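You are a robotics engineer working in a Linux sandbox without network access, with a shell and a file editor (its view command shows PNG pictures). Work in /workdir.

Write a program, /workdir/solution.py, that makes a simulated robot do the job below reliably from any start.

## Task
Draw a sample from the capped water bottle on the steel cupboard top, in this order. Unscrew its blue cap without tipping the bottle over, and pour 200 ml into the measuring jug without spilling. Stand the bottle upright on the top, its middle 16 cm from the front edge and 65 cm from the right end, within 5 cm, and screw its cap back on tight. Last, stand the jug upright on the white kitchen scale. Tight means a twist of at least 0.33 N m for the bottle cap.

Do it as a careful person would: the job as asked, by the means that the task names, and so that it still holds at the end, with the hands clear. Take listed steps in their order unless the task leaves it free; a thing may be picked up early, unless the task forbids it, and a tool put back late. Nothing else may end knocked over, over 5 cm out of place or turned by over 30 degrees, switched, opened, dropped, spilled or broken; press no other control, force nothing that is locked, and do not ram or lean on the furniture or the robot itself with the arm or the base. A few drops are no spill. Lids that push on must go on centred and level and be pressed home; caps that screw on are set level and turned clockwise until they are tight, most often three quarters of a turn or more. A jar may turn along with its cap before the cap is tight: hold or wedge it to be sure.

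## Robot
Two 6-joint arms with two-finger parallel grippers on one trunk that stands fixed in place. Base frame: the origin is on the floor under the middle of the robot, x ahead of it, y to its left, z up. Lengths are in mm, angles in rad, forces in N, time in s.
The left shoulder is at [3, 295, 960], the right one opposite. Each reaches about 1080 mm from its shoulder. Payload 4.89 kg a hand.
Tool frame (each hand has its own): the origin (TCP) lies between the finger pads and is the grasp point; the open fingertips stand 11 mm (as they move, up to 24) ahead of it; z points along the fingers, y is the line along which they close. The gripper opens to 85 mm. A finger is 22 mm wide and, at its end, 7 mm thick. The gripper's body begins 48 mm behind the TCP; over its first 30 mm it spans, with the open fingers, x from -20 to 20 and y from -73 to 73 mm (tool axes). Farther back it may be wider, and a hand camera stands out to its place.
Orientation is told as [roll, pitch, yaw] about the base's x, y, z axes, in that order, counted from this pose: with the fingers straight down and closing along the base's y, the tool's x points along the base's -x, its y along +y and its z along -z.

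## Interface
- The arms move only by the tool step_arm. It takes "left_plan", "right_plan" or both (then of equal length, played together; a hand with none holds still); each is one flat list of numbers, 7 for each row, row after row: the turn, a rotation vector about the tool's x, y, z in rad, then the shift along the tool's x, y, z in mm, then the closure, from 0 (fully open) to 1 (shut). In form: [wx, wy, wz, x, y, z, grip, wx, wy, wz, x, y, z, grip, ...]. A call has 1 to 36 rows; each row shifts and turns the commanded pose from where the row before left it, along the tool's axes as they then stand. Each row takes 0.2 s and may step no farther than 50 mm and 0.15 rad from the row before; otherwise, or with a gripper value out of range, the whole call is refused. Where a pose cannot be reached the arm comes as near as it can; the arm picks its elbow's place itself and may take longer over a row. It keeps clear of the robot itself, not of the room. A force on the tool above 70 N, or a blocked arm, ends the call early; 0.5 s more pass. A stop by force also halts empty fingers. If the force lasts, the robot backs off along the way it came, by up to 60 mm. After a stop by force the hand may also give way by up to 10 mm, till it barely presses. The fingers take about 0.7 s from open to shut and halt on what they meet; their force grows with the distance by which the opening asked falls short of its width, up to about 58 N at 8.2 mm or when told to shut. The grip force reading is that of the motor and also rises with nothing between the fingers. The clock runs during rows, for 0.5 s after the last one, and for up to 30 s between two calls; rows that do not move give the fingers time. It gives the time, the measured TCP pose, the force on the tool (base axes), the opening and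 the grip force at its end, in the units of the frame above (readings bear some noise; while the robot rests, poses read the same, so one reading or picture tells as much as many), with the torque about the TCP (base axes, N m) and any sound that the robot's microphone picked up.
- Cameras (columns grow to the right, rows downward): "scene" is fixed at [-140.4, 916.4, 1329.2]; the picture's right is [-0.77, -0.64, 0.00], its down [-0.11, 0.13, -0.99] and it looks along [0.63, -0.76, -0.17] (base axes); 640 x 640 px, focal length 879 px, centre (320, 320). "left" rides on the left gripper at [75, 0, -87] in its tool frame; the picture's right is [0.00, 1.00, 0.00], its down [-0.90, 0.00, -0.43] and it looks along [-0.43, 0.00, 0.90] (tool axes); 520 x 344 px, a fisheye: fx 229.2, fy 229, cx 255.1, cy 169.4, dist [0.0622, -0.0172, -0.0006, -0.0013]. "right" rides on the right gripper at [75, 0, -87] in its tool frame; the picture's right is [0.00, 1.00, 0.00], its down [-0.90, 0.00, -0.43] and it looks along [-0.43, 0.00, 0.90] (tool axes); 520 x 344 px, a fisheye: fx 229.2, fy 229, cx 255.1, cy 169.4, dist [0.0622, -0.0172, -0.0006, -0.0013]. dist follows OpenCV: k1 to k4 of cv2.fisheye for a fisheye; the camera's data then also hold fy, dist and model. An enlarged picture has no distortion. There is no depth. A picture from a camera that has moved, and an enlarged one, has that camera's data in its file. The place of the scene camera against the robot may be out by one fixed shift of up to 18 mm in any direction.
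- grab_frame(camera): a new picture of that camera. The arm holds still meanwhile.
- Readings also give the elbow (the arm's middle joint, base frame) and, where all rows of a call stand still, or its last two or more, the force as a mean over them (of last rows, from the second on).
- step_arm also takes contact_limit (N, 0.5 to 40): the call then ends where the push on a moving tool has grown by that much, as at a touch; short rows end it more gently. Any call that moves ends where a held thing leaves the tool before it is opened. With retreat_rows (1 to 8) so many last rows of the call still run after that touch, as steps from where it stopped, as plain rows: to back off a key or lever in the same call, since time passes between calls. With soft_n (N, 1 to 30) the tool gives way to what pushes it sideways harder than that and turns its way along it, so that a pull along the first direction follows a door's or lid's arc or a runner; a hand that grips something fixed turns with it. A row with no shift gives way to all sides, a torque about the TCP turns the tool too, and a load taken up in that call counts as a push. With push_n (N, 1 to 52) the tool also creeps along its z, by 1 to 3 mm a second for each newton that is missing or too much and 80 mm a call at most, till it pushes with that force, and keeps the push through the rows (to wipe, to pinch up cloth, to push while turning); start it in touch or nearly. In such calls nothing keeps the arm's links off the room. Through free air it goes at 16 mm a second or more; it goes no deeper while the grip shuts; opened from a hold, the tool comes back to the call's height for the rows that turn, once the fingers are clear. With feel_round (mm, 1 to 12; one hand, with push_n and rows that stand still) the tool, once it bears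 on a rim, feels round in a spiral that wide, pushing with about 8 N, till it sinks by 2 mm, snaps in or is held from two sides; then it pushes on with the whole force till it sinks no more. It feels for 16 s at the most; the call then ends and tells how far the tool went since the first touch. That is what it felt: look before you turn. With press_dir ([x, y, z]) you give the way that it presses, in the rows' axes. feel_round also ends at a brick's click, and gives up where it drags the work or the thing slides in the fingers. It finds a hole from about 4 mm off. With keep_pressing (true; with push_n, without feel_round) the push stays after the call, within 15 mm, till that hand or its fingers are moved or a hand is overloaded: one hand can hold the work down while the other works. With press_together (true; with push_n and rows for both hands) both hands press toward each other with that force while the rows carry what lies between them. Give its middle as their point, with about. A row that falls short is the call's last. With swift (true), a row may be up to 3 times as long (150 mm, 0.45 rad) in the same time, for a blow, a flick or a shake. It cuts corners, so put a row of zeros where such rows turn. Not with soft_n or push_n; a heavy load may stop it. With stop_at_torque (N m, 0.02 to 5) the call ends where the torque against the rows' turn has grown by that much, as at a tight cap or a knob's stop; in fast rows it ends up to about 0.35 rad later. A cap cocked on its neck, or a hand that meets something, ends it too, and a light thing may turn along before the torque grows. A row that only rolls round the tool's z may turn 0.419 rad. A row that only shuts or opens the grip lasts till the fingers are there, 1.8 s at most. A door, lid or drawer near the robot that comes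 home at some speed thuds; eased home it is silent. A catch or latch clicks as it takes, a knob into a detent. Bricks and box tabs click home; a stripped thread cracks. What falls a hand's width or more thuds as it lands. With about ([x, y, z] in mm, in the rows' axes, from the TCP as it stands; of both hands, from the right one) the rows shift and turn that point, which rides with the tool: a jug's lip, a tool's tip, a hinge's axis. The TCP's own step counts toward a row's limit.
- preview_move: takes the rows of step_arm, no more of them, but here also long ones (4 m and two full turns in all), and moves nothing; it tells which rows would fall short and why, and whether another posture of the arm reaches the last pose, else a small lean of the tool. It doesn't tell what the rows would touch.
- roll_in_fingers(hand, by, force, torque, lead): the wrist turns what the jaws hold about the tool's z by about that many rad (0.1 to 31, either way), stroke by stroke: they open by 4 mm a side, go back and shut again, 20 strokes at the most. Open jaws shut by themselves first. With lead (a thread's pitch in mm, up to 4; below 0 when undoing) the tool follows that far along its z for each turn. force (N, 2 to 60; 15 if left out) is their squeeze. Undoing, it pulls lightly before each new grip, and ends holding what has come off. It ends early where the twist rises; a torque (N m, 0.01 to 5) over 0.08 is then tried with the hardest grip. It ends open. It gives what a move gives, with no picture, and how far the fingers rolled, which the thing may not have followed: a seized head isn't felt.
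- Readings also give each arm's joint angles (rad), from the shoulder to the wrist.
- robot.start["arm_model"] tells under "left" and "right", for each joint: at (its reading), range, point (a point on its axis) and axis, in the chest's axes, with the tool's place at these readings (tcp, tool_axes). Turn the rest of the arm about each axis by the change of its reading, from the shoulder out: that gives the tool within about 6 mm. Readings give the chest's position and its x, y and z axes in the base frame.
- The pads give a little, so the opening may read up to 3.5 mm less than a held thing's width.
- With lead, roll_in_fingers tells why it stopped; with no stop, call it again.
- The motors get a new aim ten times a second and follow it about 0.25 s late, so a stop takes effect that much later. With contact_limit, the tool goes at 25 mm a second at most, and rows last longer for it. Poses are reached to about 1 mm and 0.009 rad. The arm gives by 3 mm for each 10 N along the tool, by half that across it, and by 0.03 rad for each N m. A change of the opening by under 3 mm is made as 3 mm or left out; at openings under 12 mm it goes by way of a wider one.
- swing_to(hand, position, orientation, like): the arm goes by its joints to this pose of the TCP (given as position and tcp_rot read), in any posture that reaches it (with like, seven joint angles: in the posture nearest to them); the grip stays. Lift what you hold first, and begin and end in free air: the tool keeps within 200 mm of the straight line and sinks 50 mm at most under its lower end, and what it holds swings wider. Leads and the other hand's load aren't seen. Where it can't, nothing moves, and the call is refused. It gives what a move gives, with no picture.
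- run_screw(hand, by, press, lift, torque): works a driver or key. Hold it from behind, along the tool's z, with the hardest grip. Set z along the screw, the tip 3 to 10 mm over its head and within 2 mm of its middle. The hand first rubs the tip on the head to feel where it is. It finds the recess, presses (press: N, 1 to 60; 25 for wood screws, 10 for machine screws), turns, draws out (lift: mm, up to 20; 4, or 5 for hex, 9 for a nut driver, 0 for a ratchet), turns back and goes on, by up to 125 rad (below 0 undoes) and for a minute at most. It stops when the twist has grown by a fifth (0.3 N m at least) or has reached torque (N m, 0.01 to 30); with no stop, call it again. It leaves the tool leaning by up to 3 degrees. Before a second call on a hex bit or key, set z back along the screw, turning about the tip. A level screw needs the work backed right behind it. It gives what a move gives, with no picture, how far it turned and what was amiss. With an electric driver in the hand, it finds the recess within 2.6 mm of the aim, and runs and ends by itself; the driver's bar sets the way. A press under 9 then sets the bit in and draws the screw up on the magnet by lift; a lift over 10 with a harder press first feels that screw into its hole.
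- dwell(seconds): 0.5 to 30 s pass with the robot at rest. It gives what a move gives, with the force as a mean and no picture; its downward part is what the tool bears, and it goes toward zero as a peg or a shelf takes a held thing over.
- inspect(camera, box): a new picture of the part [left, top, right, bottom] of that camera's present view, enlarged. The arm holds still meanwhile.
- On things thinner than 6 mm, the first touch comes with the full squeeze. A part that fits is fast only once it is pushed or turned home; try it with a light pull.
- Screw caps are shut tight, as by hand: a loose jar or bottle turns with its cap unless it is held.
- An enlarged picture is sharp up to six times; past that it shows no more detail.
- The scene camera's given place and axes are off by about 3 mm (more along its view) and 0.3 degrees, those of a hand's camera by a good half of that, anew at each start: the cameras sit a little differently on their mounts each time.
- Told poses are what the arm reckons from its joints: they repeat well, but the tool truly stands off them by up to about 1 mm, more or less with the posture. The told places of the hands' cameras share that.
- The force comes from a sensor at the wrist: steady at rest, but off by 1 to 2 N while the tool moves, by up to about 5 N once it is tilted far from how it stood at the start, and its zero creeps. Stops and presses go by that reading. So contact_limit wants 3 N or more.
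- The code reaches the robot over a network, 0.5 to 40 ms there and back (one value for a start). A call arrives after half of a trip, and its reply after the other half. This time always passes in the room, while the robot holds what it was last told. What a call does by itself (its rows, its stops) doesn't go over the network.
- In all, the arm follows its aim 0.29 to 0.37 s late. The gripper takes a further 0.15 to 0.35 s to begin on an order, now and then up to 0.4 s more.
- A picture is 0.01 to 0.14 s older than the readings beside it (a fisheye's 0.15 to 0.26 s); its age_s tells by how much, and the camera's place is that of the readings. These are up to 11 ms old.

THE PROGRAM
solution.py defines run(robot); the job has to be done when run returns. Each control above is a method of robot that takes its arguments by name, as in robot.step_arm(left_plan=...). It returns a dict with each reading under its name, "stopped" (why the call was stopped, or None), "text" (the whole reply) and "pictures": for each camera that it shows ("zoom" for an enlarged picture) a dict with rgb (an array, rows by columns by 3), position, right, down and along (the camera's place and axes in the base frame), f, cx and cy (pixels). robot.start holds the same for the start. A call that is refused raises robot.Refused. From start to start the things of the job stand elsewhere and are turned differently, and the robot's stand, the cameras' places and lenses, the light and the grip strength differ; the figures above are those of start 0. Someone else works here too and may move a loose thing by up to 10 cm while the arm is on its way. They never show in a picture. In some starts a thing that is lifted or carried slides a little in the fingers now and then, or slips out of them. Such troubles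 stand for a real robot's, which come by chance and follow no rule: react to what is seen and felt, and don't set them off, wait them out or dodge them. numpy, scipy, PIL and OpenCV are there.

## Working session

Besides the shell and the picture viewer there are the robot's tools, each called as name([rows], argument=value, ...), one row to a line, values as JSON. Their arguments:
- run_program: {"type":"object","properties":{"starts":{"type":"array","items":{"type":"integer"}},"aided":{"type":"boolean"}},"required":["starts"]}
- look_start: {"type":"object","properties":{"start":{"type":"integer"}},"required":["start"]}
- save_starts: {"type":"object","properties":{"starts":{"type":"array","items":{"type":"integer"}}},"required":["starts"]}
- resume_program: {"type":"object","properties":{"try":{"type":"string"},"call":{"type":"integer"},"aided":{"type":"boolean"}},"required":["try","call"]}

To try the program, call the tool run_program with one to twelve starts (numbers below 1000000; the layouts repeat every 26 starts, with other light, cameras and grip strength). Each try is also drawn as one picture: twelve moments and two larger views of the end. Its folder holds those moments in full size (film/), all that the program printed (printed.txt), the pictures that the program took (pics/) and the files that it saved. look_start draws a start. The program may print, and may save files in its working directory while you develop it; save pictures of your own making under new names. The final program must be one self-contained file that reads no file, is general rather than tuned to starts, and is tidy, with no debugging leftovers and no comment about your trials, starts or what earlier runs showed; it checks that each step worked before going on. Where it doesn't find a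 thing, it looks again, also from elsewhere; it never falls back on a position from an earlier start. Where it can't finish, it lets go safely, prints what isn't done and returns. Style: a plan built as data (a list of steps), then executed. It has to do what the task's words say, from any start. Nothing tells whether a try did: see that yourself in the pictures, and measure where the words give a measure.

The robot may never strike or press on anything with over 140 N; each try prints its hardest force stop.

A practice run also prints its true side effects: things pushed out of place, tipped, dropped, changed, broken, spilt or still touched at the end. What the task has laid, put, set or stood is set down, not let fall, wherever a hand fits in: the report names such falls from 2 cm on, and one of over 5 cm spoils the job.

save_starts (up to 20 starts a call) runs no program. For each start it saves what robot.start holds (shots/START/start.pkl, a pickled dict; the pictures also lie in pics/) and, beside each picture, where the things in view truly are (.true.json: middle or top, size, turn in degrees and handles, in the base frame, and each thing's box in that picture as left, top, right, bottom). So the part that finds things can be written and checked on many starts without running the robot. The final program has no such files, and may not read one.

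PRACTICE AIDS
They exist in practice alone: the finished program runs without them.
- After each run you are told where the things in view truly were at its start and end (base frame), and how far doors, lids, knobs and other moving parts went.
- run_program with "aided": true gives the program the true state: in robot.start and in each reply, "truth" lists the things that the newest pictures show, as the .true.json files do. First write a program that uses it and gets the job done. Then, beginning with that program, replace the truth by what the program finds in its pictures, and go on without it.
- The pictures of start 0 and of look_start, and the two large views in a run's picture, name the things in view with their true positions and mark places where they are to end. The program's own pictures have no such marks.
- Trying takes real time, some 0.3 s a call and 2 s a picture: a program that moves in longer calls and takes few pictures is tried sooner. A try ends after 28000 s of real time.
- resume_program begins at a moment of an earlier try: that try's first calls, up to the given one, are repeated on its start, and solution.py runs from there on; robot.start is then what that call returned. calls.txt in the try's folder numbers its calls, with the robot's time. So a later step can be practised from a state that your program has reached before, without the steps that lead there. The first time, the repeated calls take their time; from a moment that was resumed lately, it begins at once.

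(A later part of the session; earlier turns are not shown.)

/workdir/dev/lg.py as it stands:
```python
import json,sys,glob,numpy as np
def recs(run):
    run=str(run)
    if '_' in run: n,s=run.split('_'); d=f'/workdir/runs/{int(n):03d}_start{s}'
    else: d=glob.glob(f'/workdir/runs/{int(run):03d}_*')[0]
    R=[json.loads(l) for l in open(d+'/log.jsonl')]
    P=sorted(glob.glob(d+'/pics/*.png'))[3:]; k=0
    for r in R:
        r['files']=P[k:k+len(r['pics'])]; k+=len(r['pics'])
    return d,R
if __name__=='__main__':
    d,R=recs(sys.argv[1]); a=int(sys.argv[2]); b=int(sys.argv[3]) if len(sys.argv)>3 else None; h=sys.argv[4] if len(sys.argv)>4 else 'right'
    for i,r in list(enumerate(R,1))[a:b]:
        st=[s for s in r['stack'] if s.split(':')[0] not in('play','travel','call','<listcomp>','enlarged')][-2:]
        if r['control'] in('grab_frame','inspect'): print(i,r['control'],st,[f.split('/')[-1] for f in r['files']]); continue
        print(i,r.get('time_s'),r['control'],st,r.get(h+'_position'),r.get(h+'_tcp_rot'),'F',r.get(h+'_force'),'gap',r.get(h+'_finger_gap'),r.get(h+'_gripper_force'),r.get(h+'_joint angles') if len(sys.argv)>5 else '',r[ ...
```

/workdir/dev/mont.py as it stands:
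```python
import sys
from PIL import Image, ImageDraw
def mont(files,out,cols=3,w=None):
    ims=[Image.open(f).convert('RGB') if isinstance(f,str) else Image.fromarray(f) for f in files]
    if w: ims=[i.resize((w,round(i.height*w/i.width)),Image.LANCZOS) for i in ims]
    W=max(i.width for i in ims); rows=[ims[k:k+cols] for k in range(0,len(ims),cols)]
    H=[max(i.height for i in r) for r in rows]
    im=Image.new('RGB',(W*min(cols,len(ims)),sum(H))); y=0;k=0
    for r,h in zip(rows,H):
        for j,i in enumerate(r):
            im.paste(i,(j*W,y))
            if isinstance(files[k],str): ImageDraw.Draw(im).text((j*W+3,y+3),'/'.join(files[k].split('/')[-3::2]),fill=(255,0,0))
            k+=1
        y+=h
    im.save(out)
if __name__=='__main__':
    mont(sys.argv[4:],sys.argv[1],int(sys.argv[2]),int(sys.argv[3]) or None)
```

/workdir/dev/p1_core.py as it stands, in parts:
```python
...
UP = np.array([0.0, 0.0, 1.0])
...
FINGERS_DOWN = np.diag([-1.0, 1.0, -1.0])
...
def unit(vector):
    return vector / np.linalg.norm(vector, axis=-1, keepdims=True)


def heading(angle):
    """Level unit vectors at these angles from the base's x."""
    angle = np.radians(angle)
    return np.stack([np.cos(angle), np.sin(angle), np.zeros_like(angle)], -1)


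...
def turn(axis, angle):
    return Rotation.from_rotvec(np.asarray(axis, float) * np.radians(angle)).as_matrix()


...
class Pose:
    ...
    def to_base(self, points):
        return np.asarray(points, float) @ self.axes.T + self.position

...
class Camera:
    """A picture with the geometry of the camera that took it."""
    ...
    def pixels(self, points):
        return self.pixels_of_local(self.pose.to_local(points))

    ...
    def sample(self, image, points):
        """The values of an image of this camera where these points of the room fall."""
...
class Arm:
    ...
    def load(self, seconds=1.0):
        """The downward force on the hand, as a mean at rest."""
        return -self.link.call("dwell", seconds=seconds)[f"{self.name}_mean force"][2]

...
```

View /tmp/a.png

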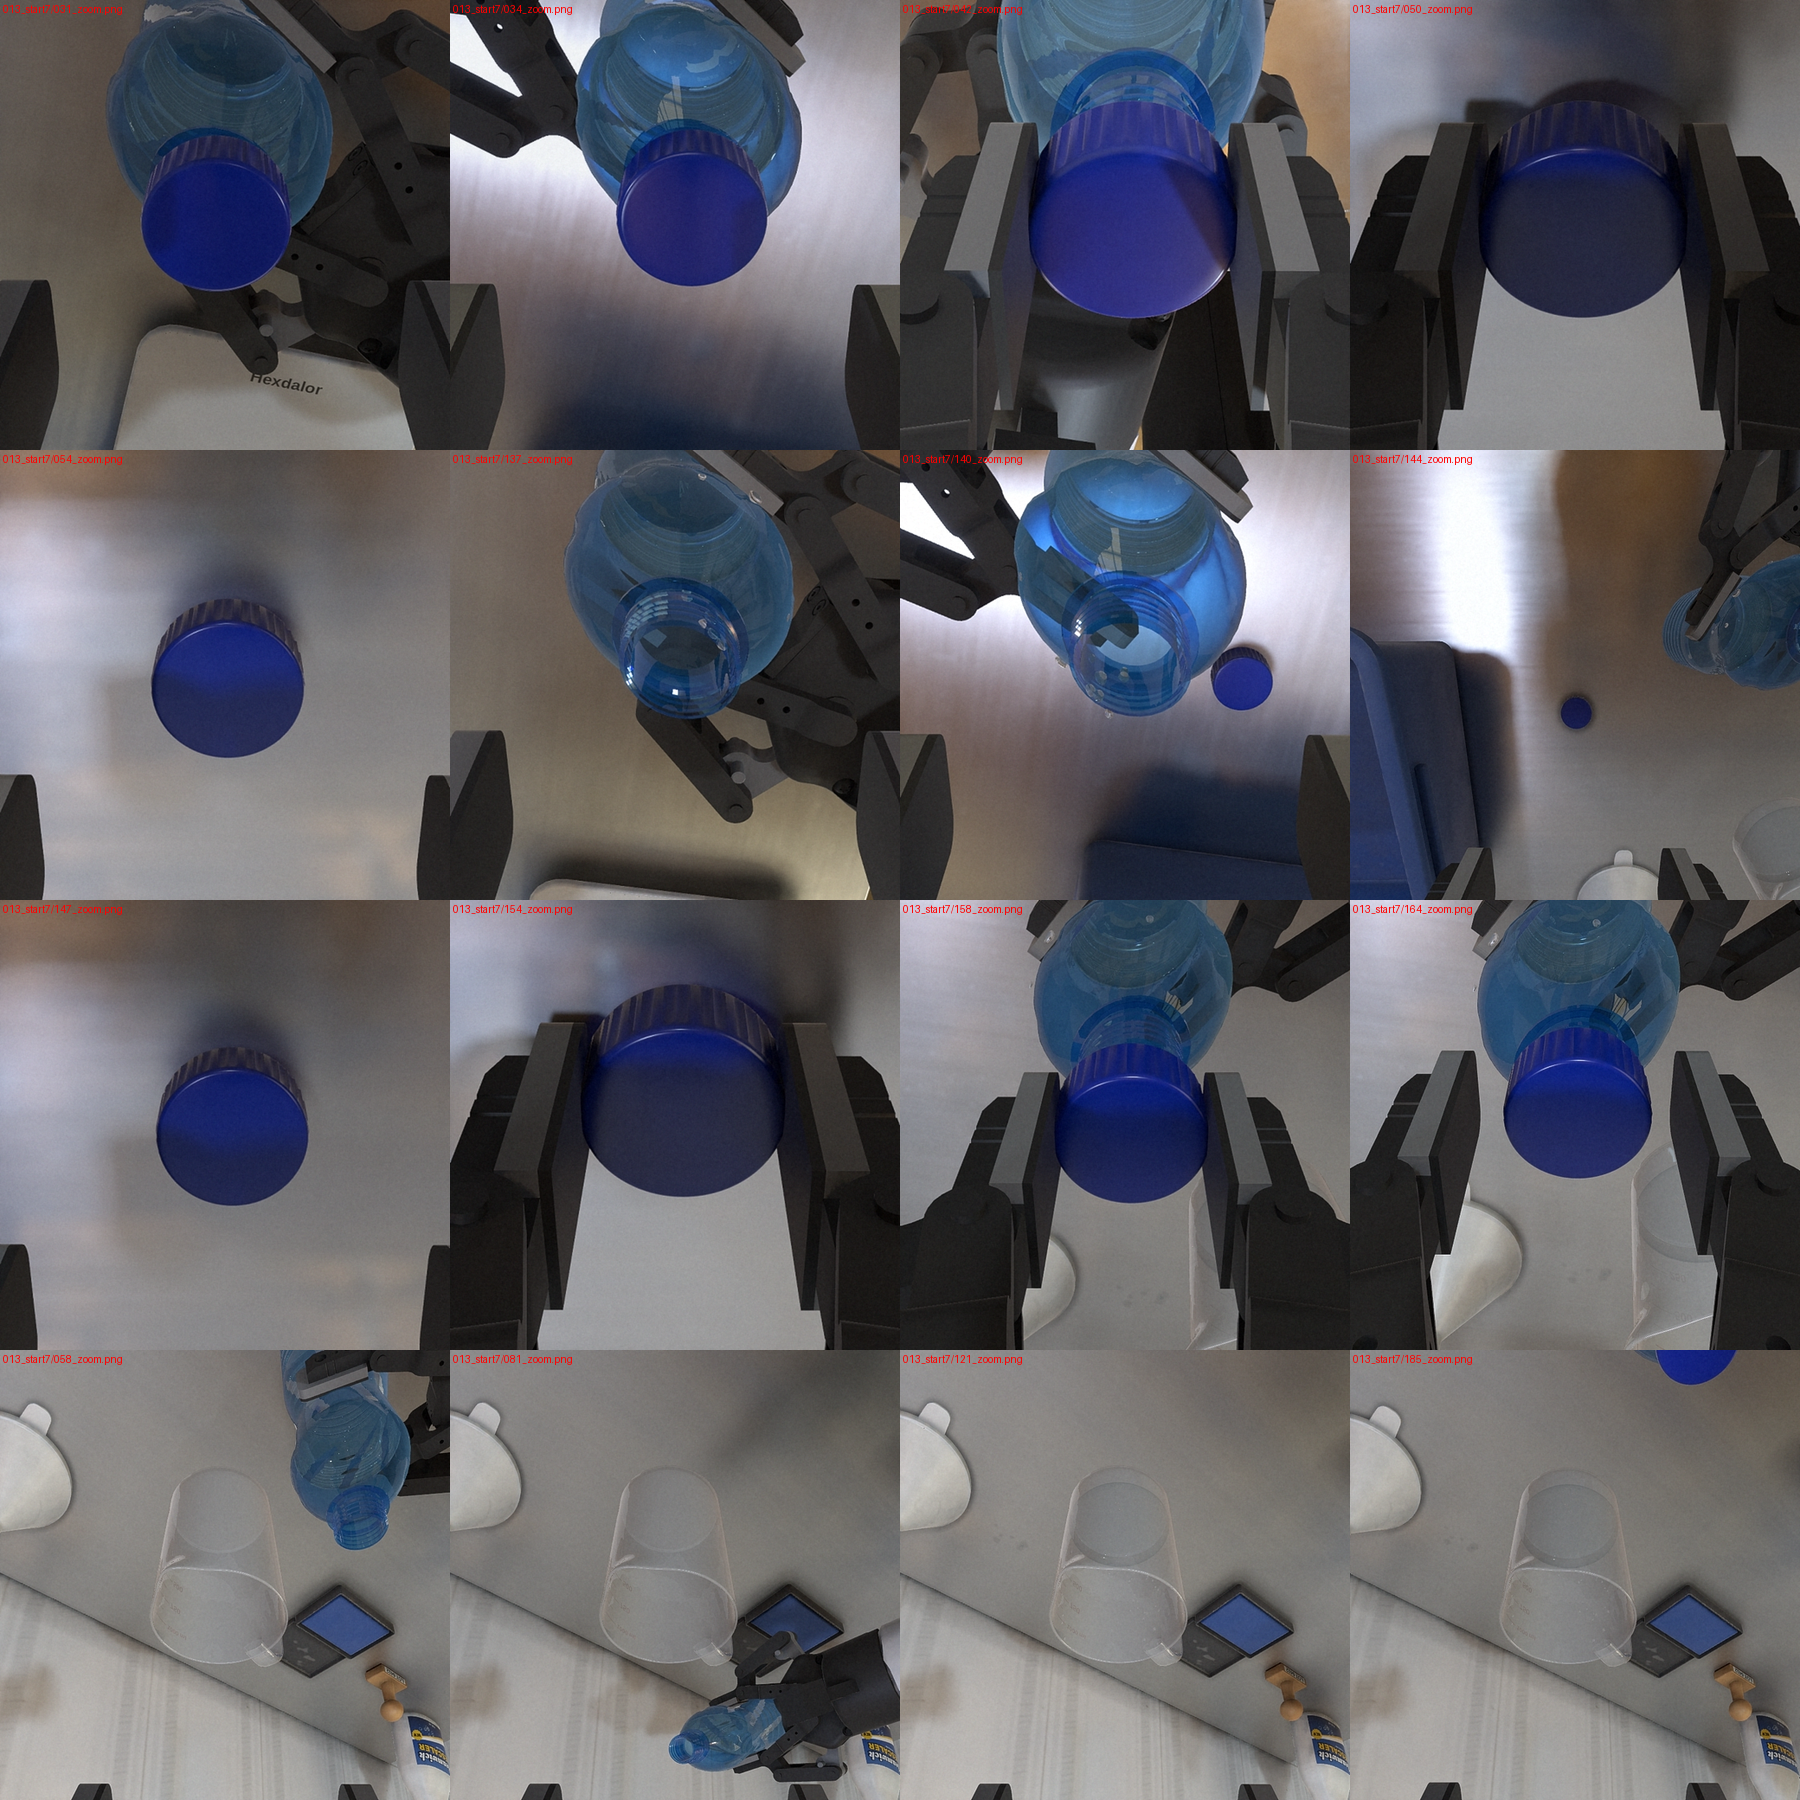

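View /tmp/b.png

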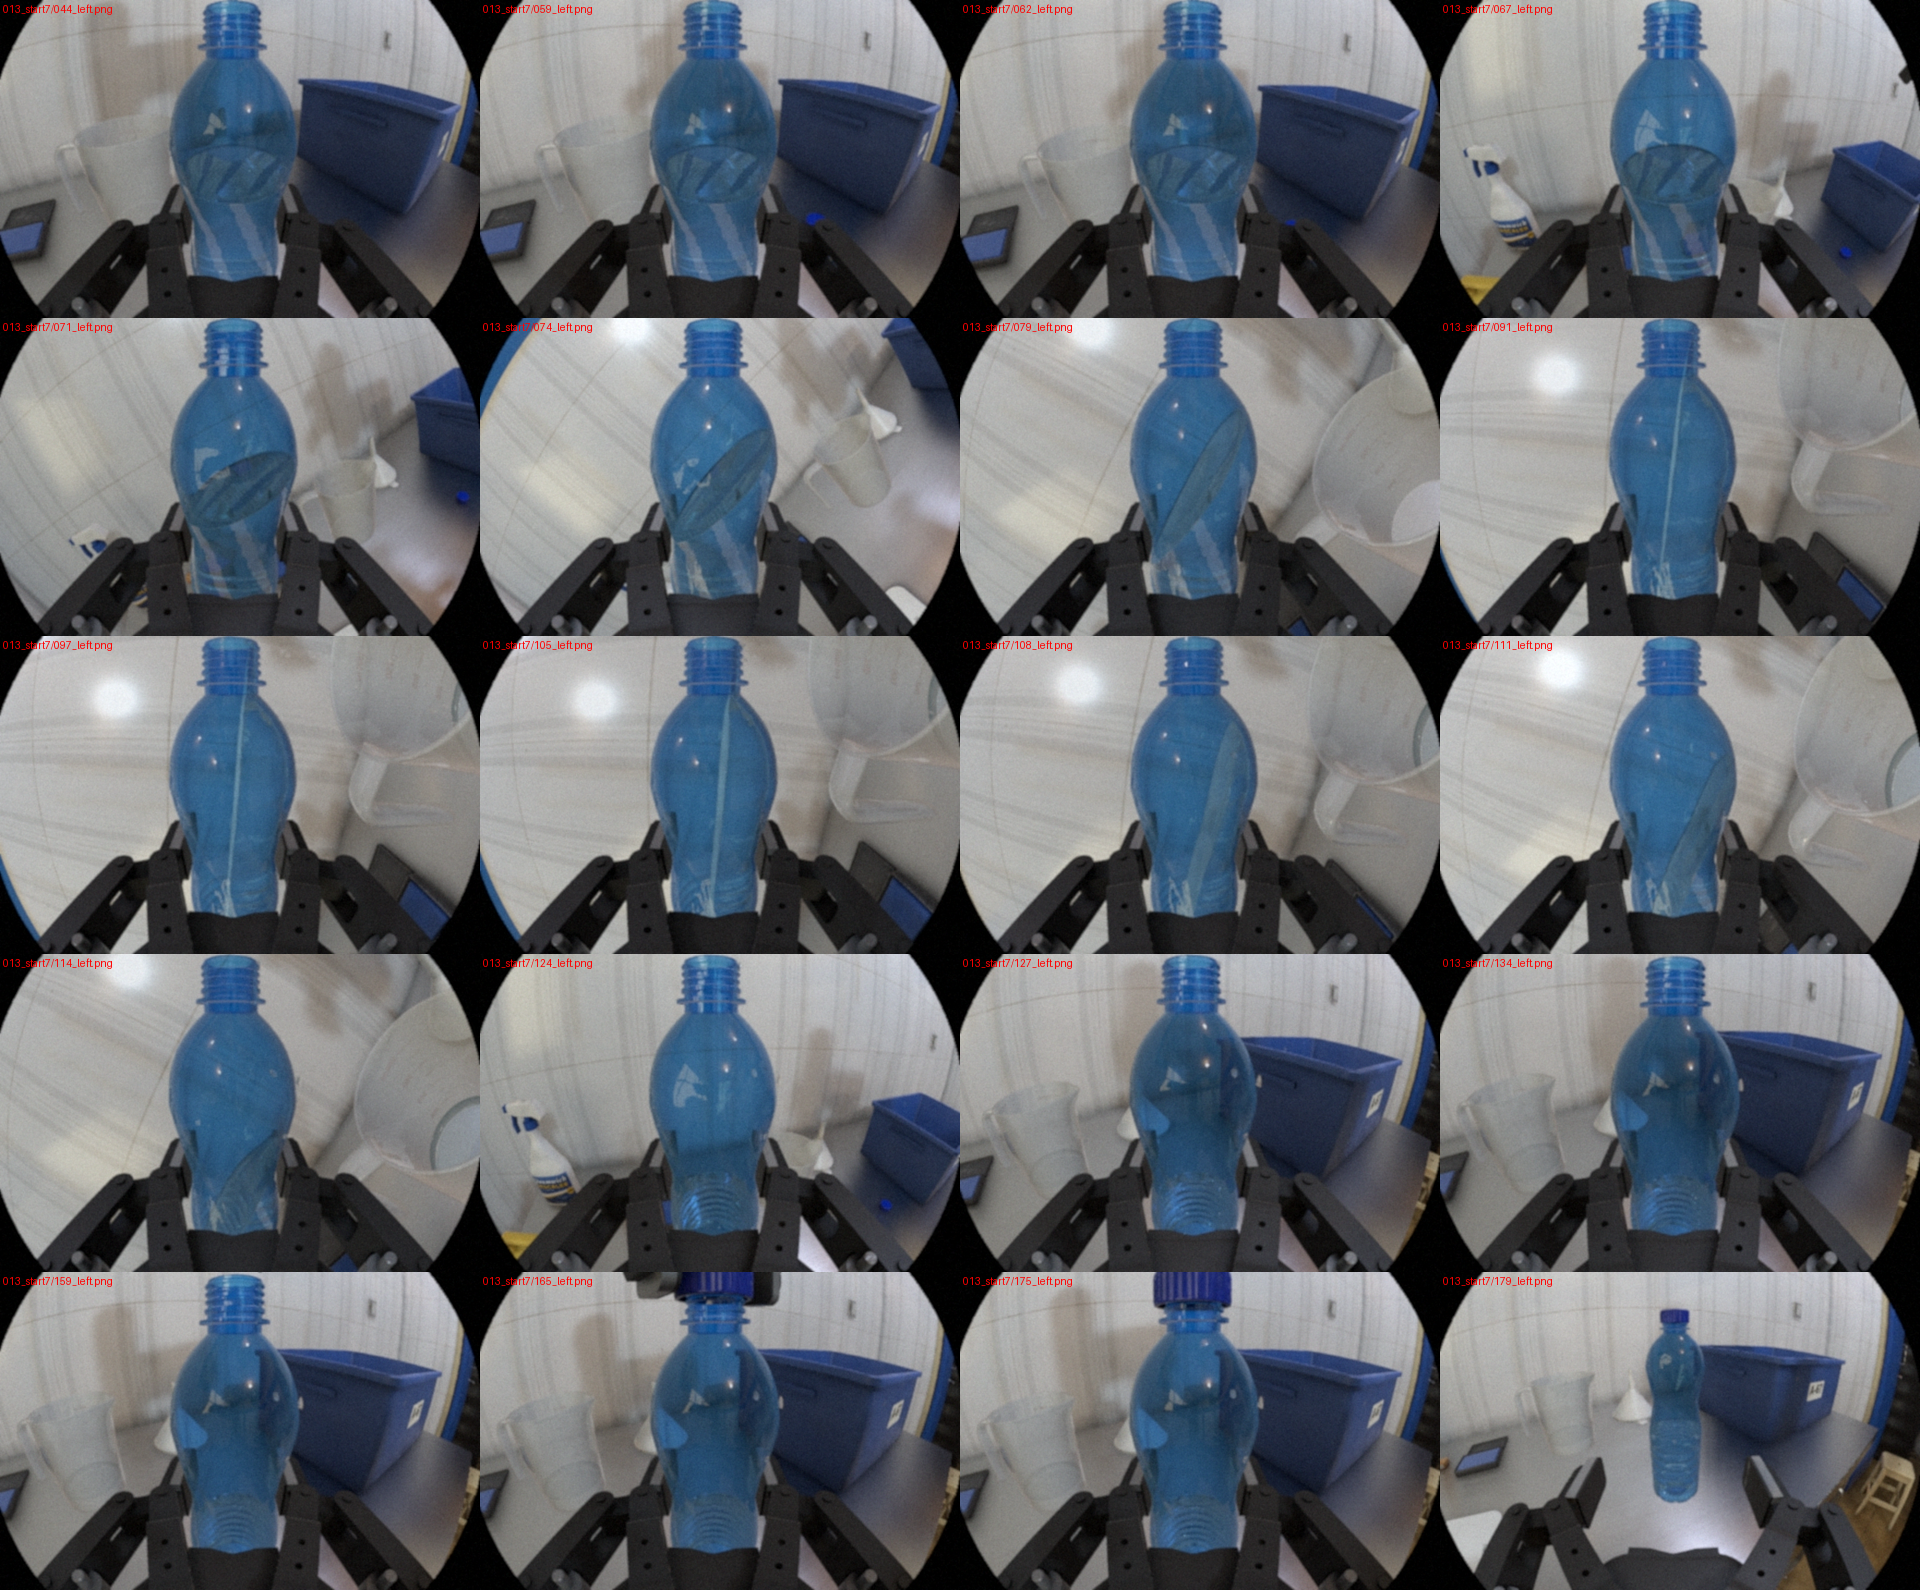

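```bash
cd /workdir/dev; cat > ds.py <<'E'
import glob,json,sys,numpy as np,cv2
sys.path.insert(0,'/workdir/dev')
from lg import recs
from cam import load
exec(open('/workdir/dev/p1_core.py').read())
import os
if os.path.exists('/workdir/dev/p2_vision.py'): exec(open('/workdir/dev/p2_vision.py').read())
SKIP=('play','travel','call','<listcomp>','enlarged','picture','close_up','<lambda>')
def items(runs):
    out=[]
    for run in runs:
        d,R=recs(run); st={}; T={}
        for f in glob.glob(f'/workdir/shots/{run.split("_")[1]}/pics/*.true.json'):
            for t in json.load(open(f))['things']: T[t['name']]=t
        seen={}
        for i,r in enumerate(R,1):
            st.update({k:v for k,v in r.items() if v is not None})
            now={t['name']:t for t in r.get('truth') or []}
            T.update(now)
            if r['files']:
                name='/'.join(s.split(':')[0] for s in r['stack'] if s.split(':')[0] not in SKIP)
                seen[name]=seen.get(name,0)+1
                P={}
                for h in('left','right'):
                    if h+'_position' in st: P[h]=Pose(np.array(st[h+'_position']),Rotation.from_euler('xyz',st[h+'_tcp_rot']).as_matrix()@FINGERS_DOWN)
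                out.append(dict(run=run,call=i,name=name,k=seen[name],file=r['files'][0],T=dict(T),now=now,cam=r['args'].get('camera'),**P))
    return out
OLD=['11_0','11_1','11_3','11_4','12_1','12_5','12_6']+[f'13_{s}' for s in (7,8,9,10,11,12,16,18,20,21,22)]
def C(it): return Camera(load(it['file']))
def foot(it,n):
    t=it['T'][n]; return np.array([*t['centre'][:2],t['foot_top_z'][0]]),t['yaw']
def plane(cam,centre,half,s,yaw=0):
    u=np.arange(-half,half,1/s); U,V=np.meshgrid(u,u)
    P=centre+np.stack([U,-V,0*U],-1)@turn(UP,yaw).T
    return cam.sample(cam.rgb,P)
def u8(im,gain=None):
    if gain: im=(im-np.median(im))*gain+128
    return np.clip(im,0,255).astype(np.uint8)
from mont import mont
if __name__=='__main__':
    from collections import Counter
    print(Counter((i['name'],i['k']) for i in items(OLD)))
E
python ds.py; python - <<'E'
from ds import *
D=items(OLD); ims=[]
for it in D:
    if (it['name'],it['k']) in (('survey',5),('take_jug/look_at_jug',1)):
        f,y=foot(it,'measuring jug'); ims.append(u8(plane(C(it),f+UP*145,100,1.5,y),2.0))
mont(ims[:30],'/tmp/a.png',6)
E
```

```text
Counter({('survey', 1): 18, ('survey', 2): 18, ('survey', 3): 18, ('survey', 4): 18, ('survey', 5): 18, ('take_bottle', 1): 18, ('take_bottle', 2): 18, ('take_bottle', 3): 18, ('unscrew_cap/centre_over', 1): 18, ('unscrew_cap/centre_over', 2): 18, ('unscrew_cap', 1): 18, ('unscrew_cap', 2): 18, ('pour/look_at_jug', 1): 16, ('pour', 1): 16, ('pour', 2): 16, ('pour', 3): 15, ('pour', 4): 15, ('pour', 5): 15, ('pour', 6): 15, ('pour/look_at_jug', 2): 15, ('pour', 7): 15, ('pour', 8): 15, ('pour', 9): 15, ('pour', 10): 15, ('pour', 11): 15, ('stand_bottle/look_at_jug', 1): 15, ('stand_bottle', 1): 15, ('stand_bottle/set_bottle_down', 1): 15, ('stand_bottle/set_bottle_down',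 2): 15, ('screw_cap_on', 1): 15, ('screw_cap_on/centre_over', 1): 15, ('screw_cap_on/centre_over', 2): 15, ('screw_cap_on', 2): 15, ('screw_cap_on', 3): 15, ('screw_cap_on', 4): 15, ('let_go_of_bottle', 1): 15, ('take_jug/look_at_jug', 1): 15, ('take_jug', 1): 15, ('take_jug', 2): 15, ('take_jug/look_at_jug', 2): 15, ('take_jug', 3): 15, ('stand_jug_on_scale', 1): 15, ('stand_jug_on_scale', 2): 15, ('stand_jug_on_scale', 3): 15, ('stand_jug_on_scale', 4): 15, ('stand_jug_on_scale', 5): 15, ('stand_jug_on_scale', 6): 15, ('unscrew_cap/put_cap_down', 1): 14, ('unscrew_cap/put_cap_down', 2): 14, ('pour', 12): 12, ('screw_cap_on/pick_up_cap', 1): 12, ('screw_cap_on/pick_up_cap', 2): 12, ('screw_cap_on/pick_up_cap', 3): 12, ('screw_cap_on/pick_up_cap', 4): 12, ('screw_cap_on/pick_up_cap', 5): 12, ('screw_cap_on', 5): 12, ('screw_cap_on', 6): 12, ('stand_jug_on_scale/look_at_jug', 1): 12, ('bring_bottle_into_reach', 1): 5, ('bring_bottle_into_reach/set_bottle_down', 1): 5, ('bring_bottle_into_reach/set_bottle_down', 2): 5, ('unscrew_cap', 3): 4})
```

View /tmp/a.png

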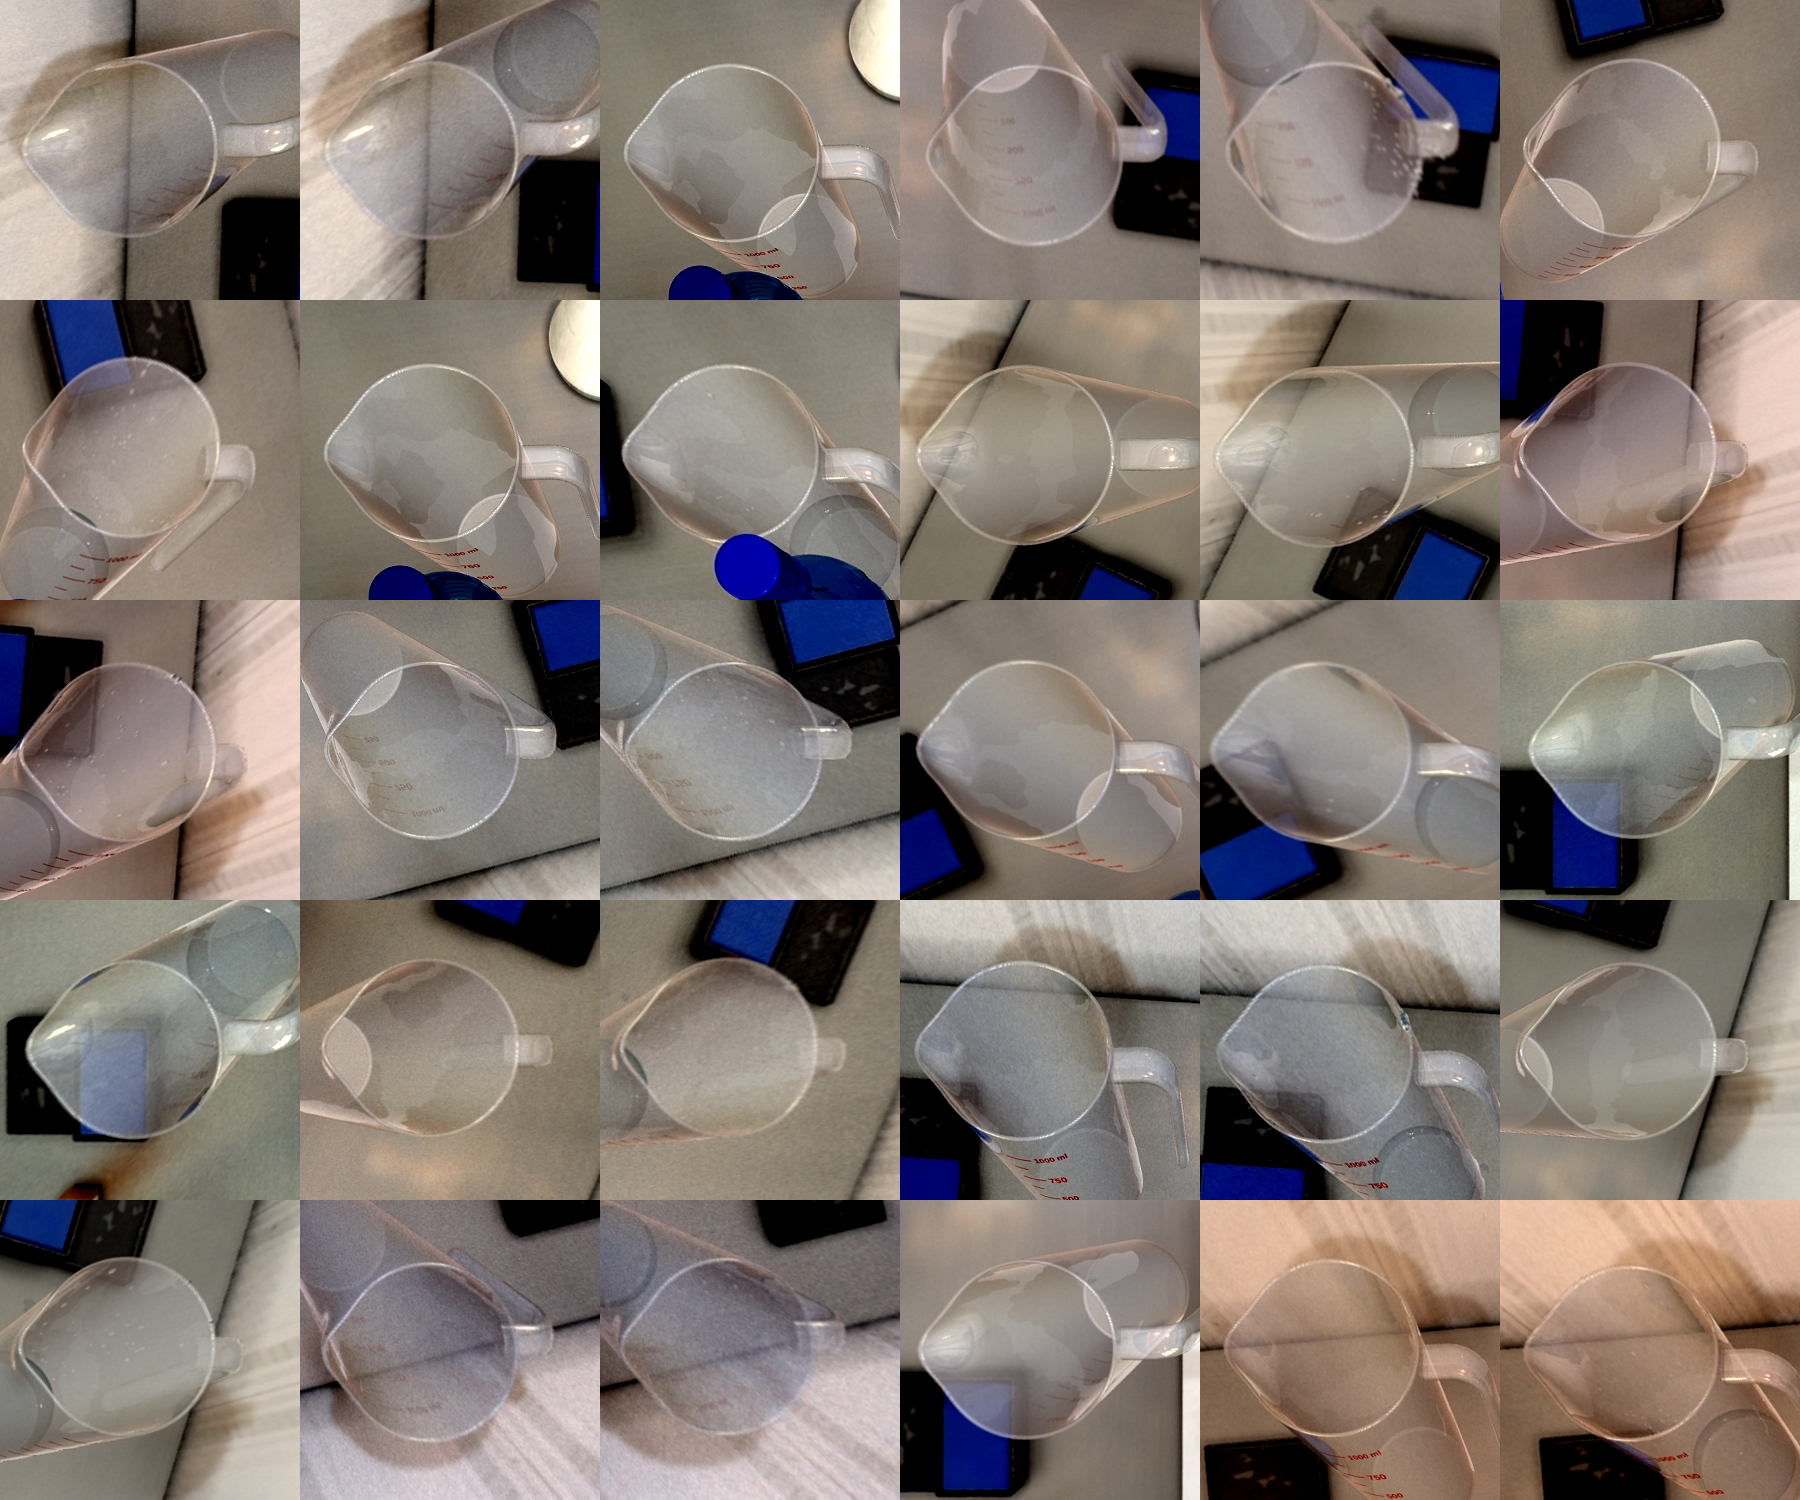

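```bash
cd /workdir/dev; cat > fit_jug.py <<'E'
from ds import *
D=[i for i in items(OLD) if (i['name'],i['k']) in (('survey',5),('pour/look_at_jug',1))]
for it in D:
    it['c']=C(it); it['g']=cv2.GaussianBlur(np.log(it['c'].rgb.mean(2)+10),(0,0),1.0)
ph=np.arange(-180,180,4.)
def curve(q):
    off,r,z,a,w,b,w2,p=q
    R=r+a*np.exp(-np.abs(ph/w)**p); Z=z-b*np.exp(-(ph/w2)**2)
    P=-heading(ph)*R[:,None]+UP*Z[:,None]+[off,0,0]
    t=np.roll(P,-1,0)-np.roll(P,1,0); n=unit(np.cross(t,UP)); return P,n
def score(q,d=2.5):
    P,n=curve(q); s=[]
    for it in D:
        f,y=foot(it,'measuring jug'); po=Pose(f,turn(UP,y))
        v=it['c'].sample(it['g'],po.to_base(np.stack([P-d*n,P,P+d*n])))
        s.append(np.clip(v[1]-(v[0]+v[2])/2,-.1,.1).mean())
    return np.mean(s)
q=[-12.5,57.5,145,14,25,4,25,2]
for d in (3.5,2.5):
    r=optimize.minimize(lambda q:-score(q,d),q,method='Nelder-Mead',options=dict(initial_simplex=np.vstack([q,q+np.diag([1,1,1,2,4,2,5,.3])]),maxfev=900)); q=r.x; print(q.round(2),r.fun)
ims=[]
for it in D[::3][:8]:
    f,y=foot(it,'measuring jug'); po=Pose(f,turn(UP,y)); im=u8(it['c'].rgb,2).copy()
    H=np.array([(x,s,z) for s in(-9,9) for x,z in [(60,136),(70,137),(80,136),(90,133),(97,122),(96,100),(94,70),(92,40)]],float)+[q[0],0,0]
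    Ft=heading(ph)*51+[q[0],0,0]
    for u in it['c'].pixels(po.to_base(np.vstack([curve(q)[0][::2],H,Ft[::3]]))): cv2.circle(im,tuple(np.round(u-.5).astype(int)),1,(255,0,0),-1)
    ims.append(im)
mont(ims,'/tmp/a.png',4,480)
E
python fit_jug.py
```

```text
[-15.04  58.3  145.09  10.39  18.29  -1.34  42.91   2.24] -0.030114062130451202
[-15.08  58.33 145.07   9.87  19.03  -1.69  46.54   2.23] -0.02130400761961937
```

View /tmp/a.png

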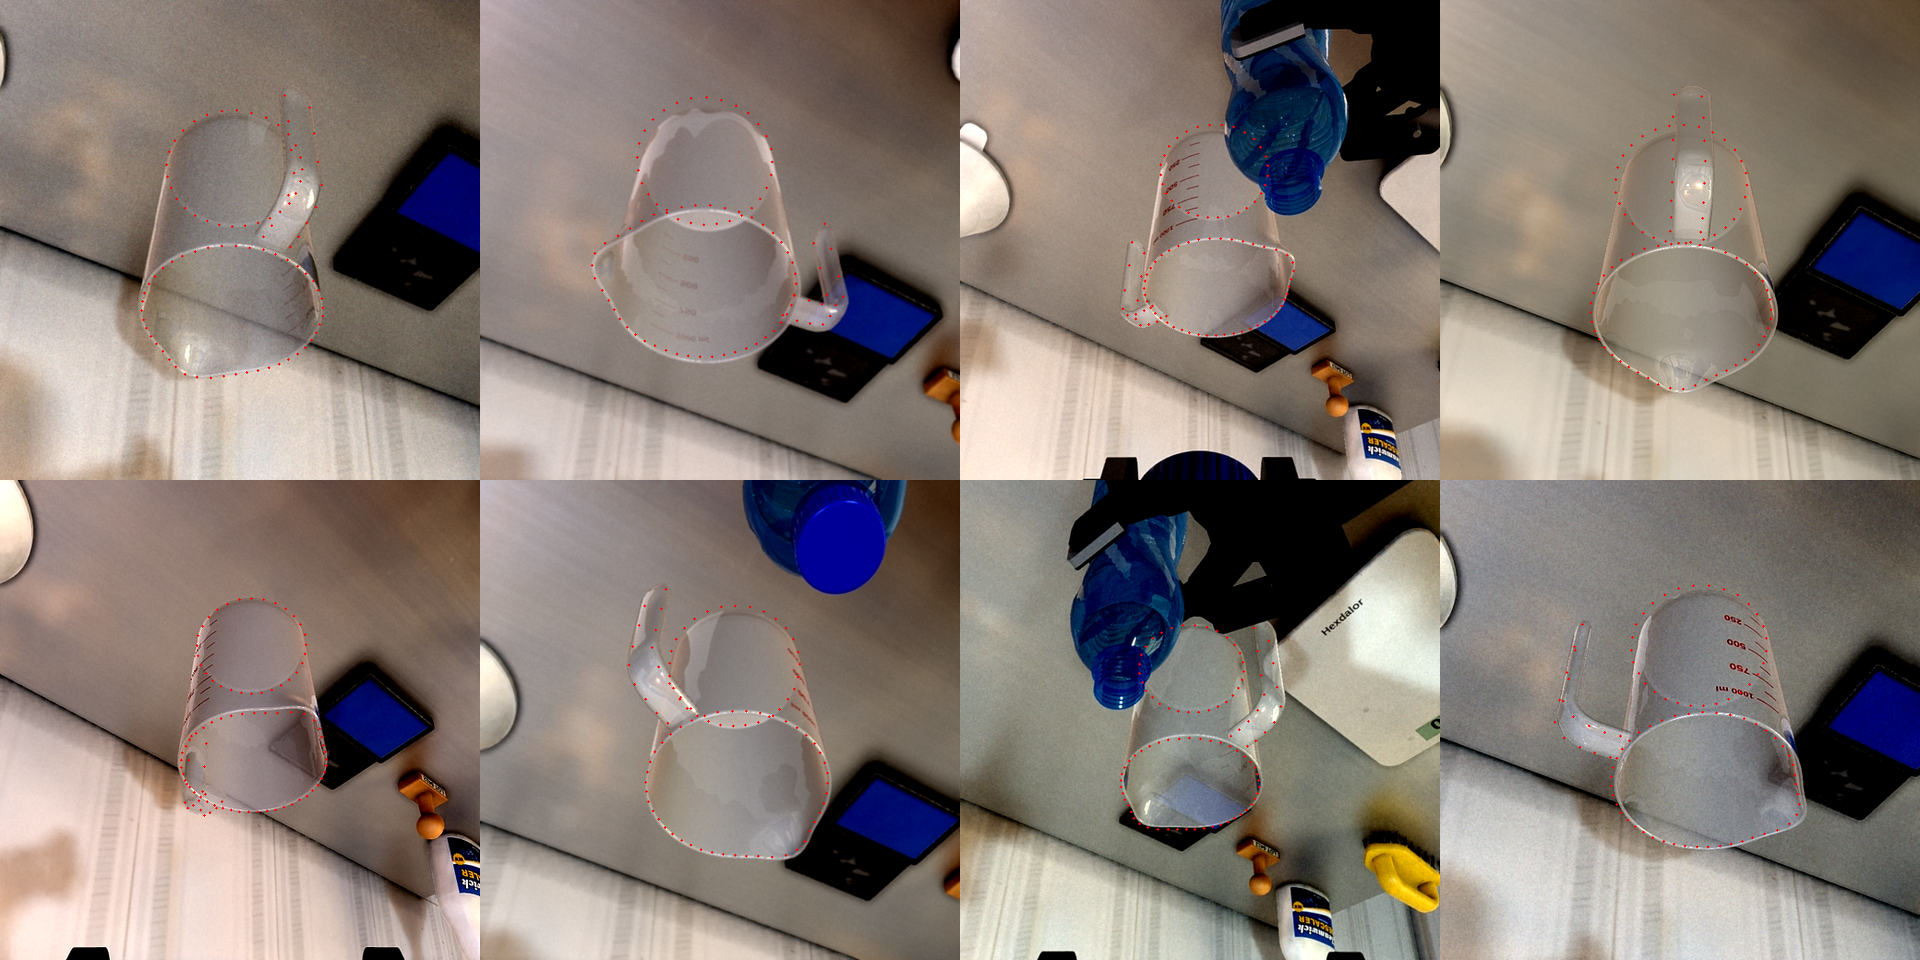

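```bash
cd /workdir/dev; python - <<'E'
from ds import *
D=items(OLD); ims=[]
for run in ('12_5','13_9','13_16','13_20','13_22'):
  for key in (('unscrew_cap/centre_over',1),('screw_cap_on/centre_over',2),('screw_cap_on/pick_up_cap',5),('screw_cap_on',1)):
    it=[i for i in D if i['run']==run and (i['name'],i['k'])==key][0]; c=C(it).rgb; R,G,B=cv2.GaussianBlur(c,(0,0),1.5).transpose(2,0,1)
    f=(G-R) if key[0]=='screw_cap_on/centre_over' else (B-2*G+R)
    ims+= [u8(c),u8(np.dstack([f*2+80]*3))]
mont(ims,'/tmp/a.png',8,240)
E
```

```text
(no output)
```

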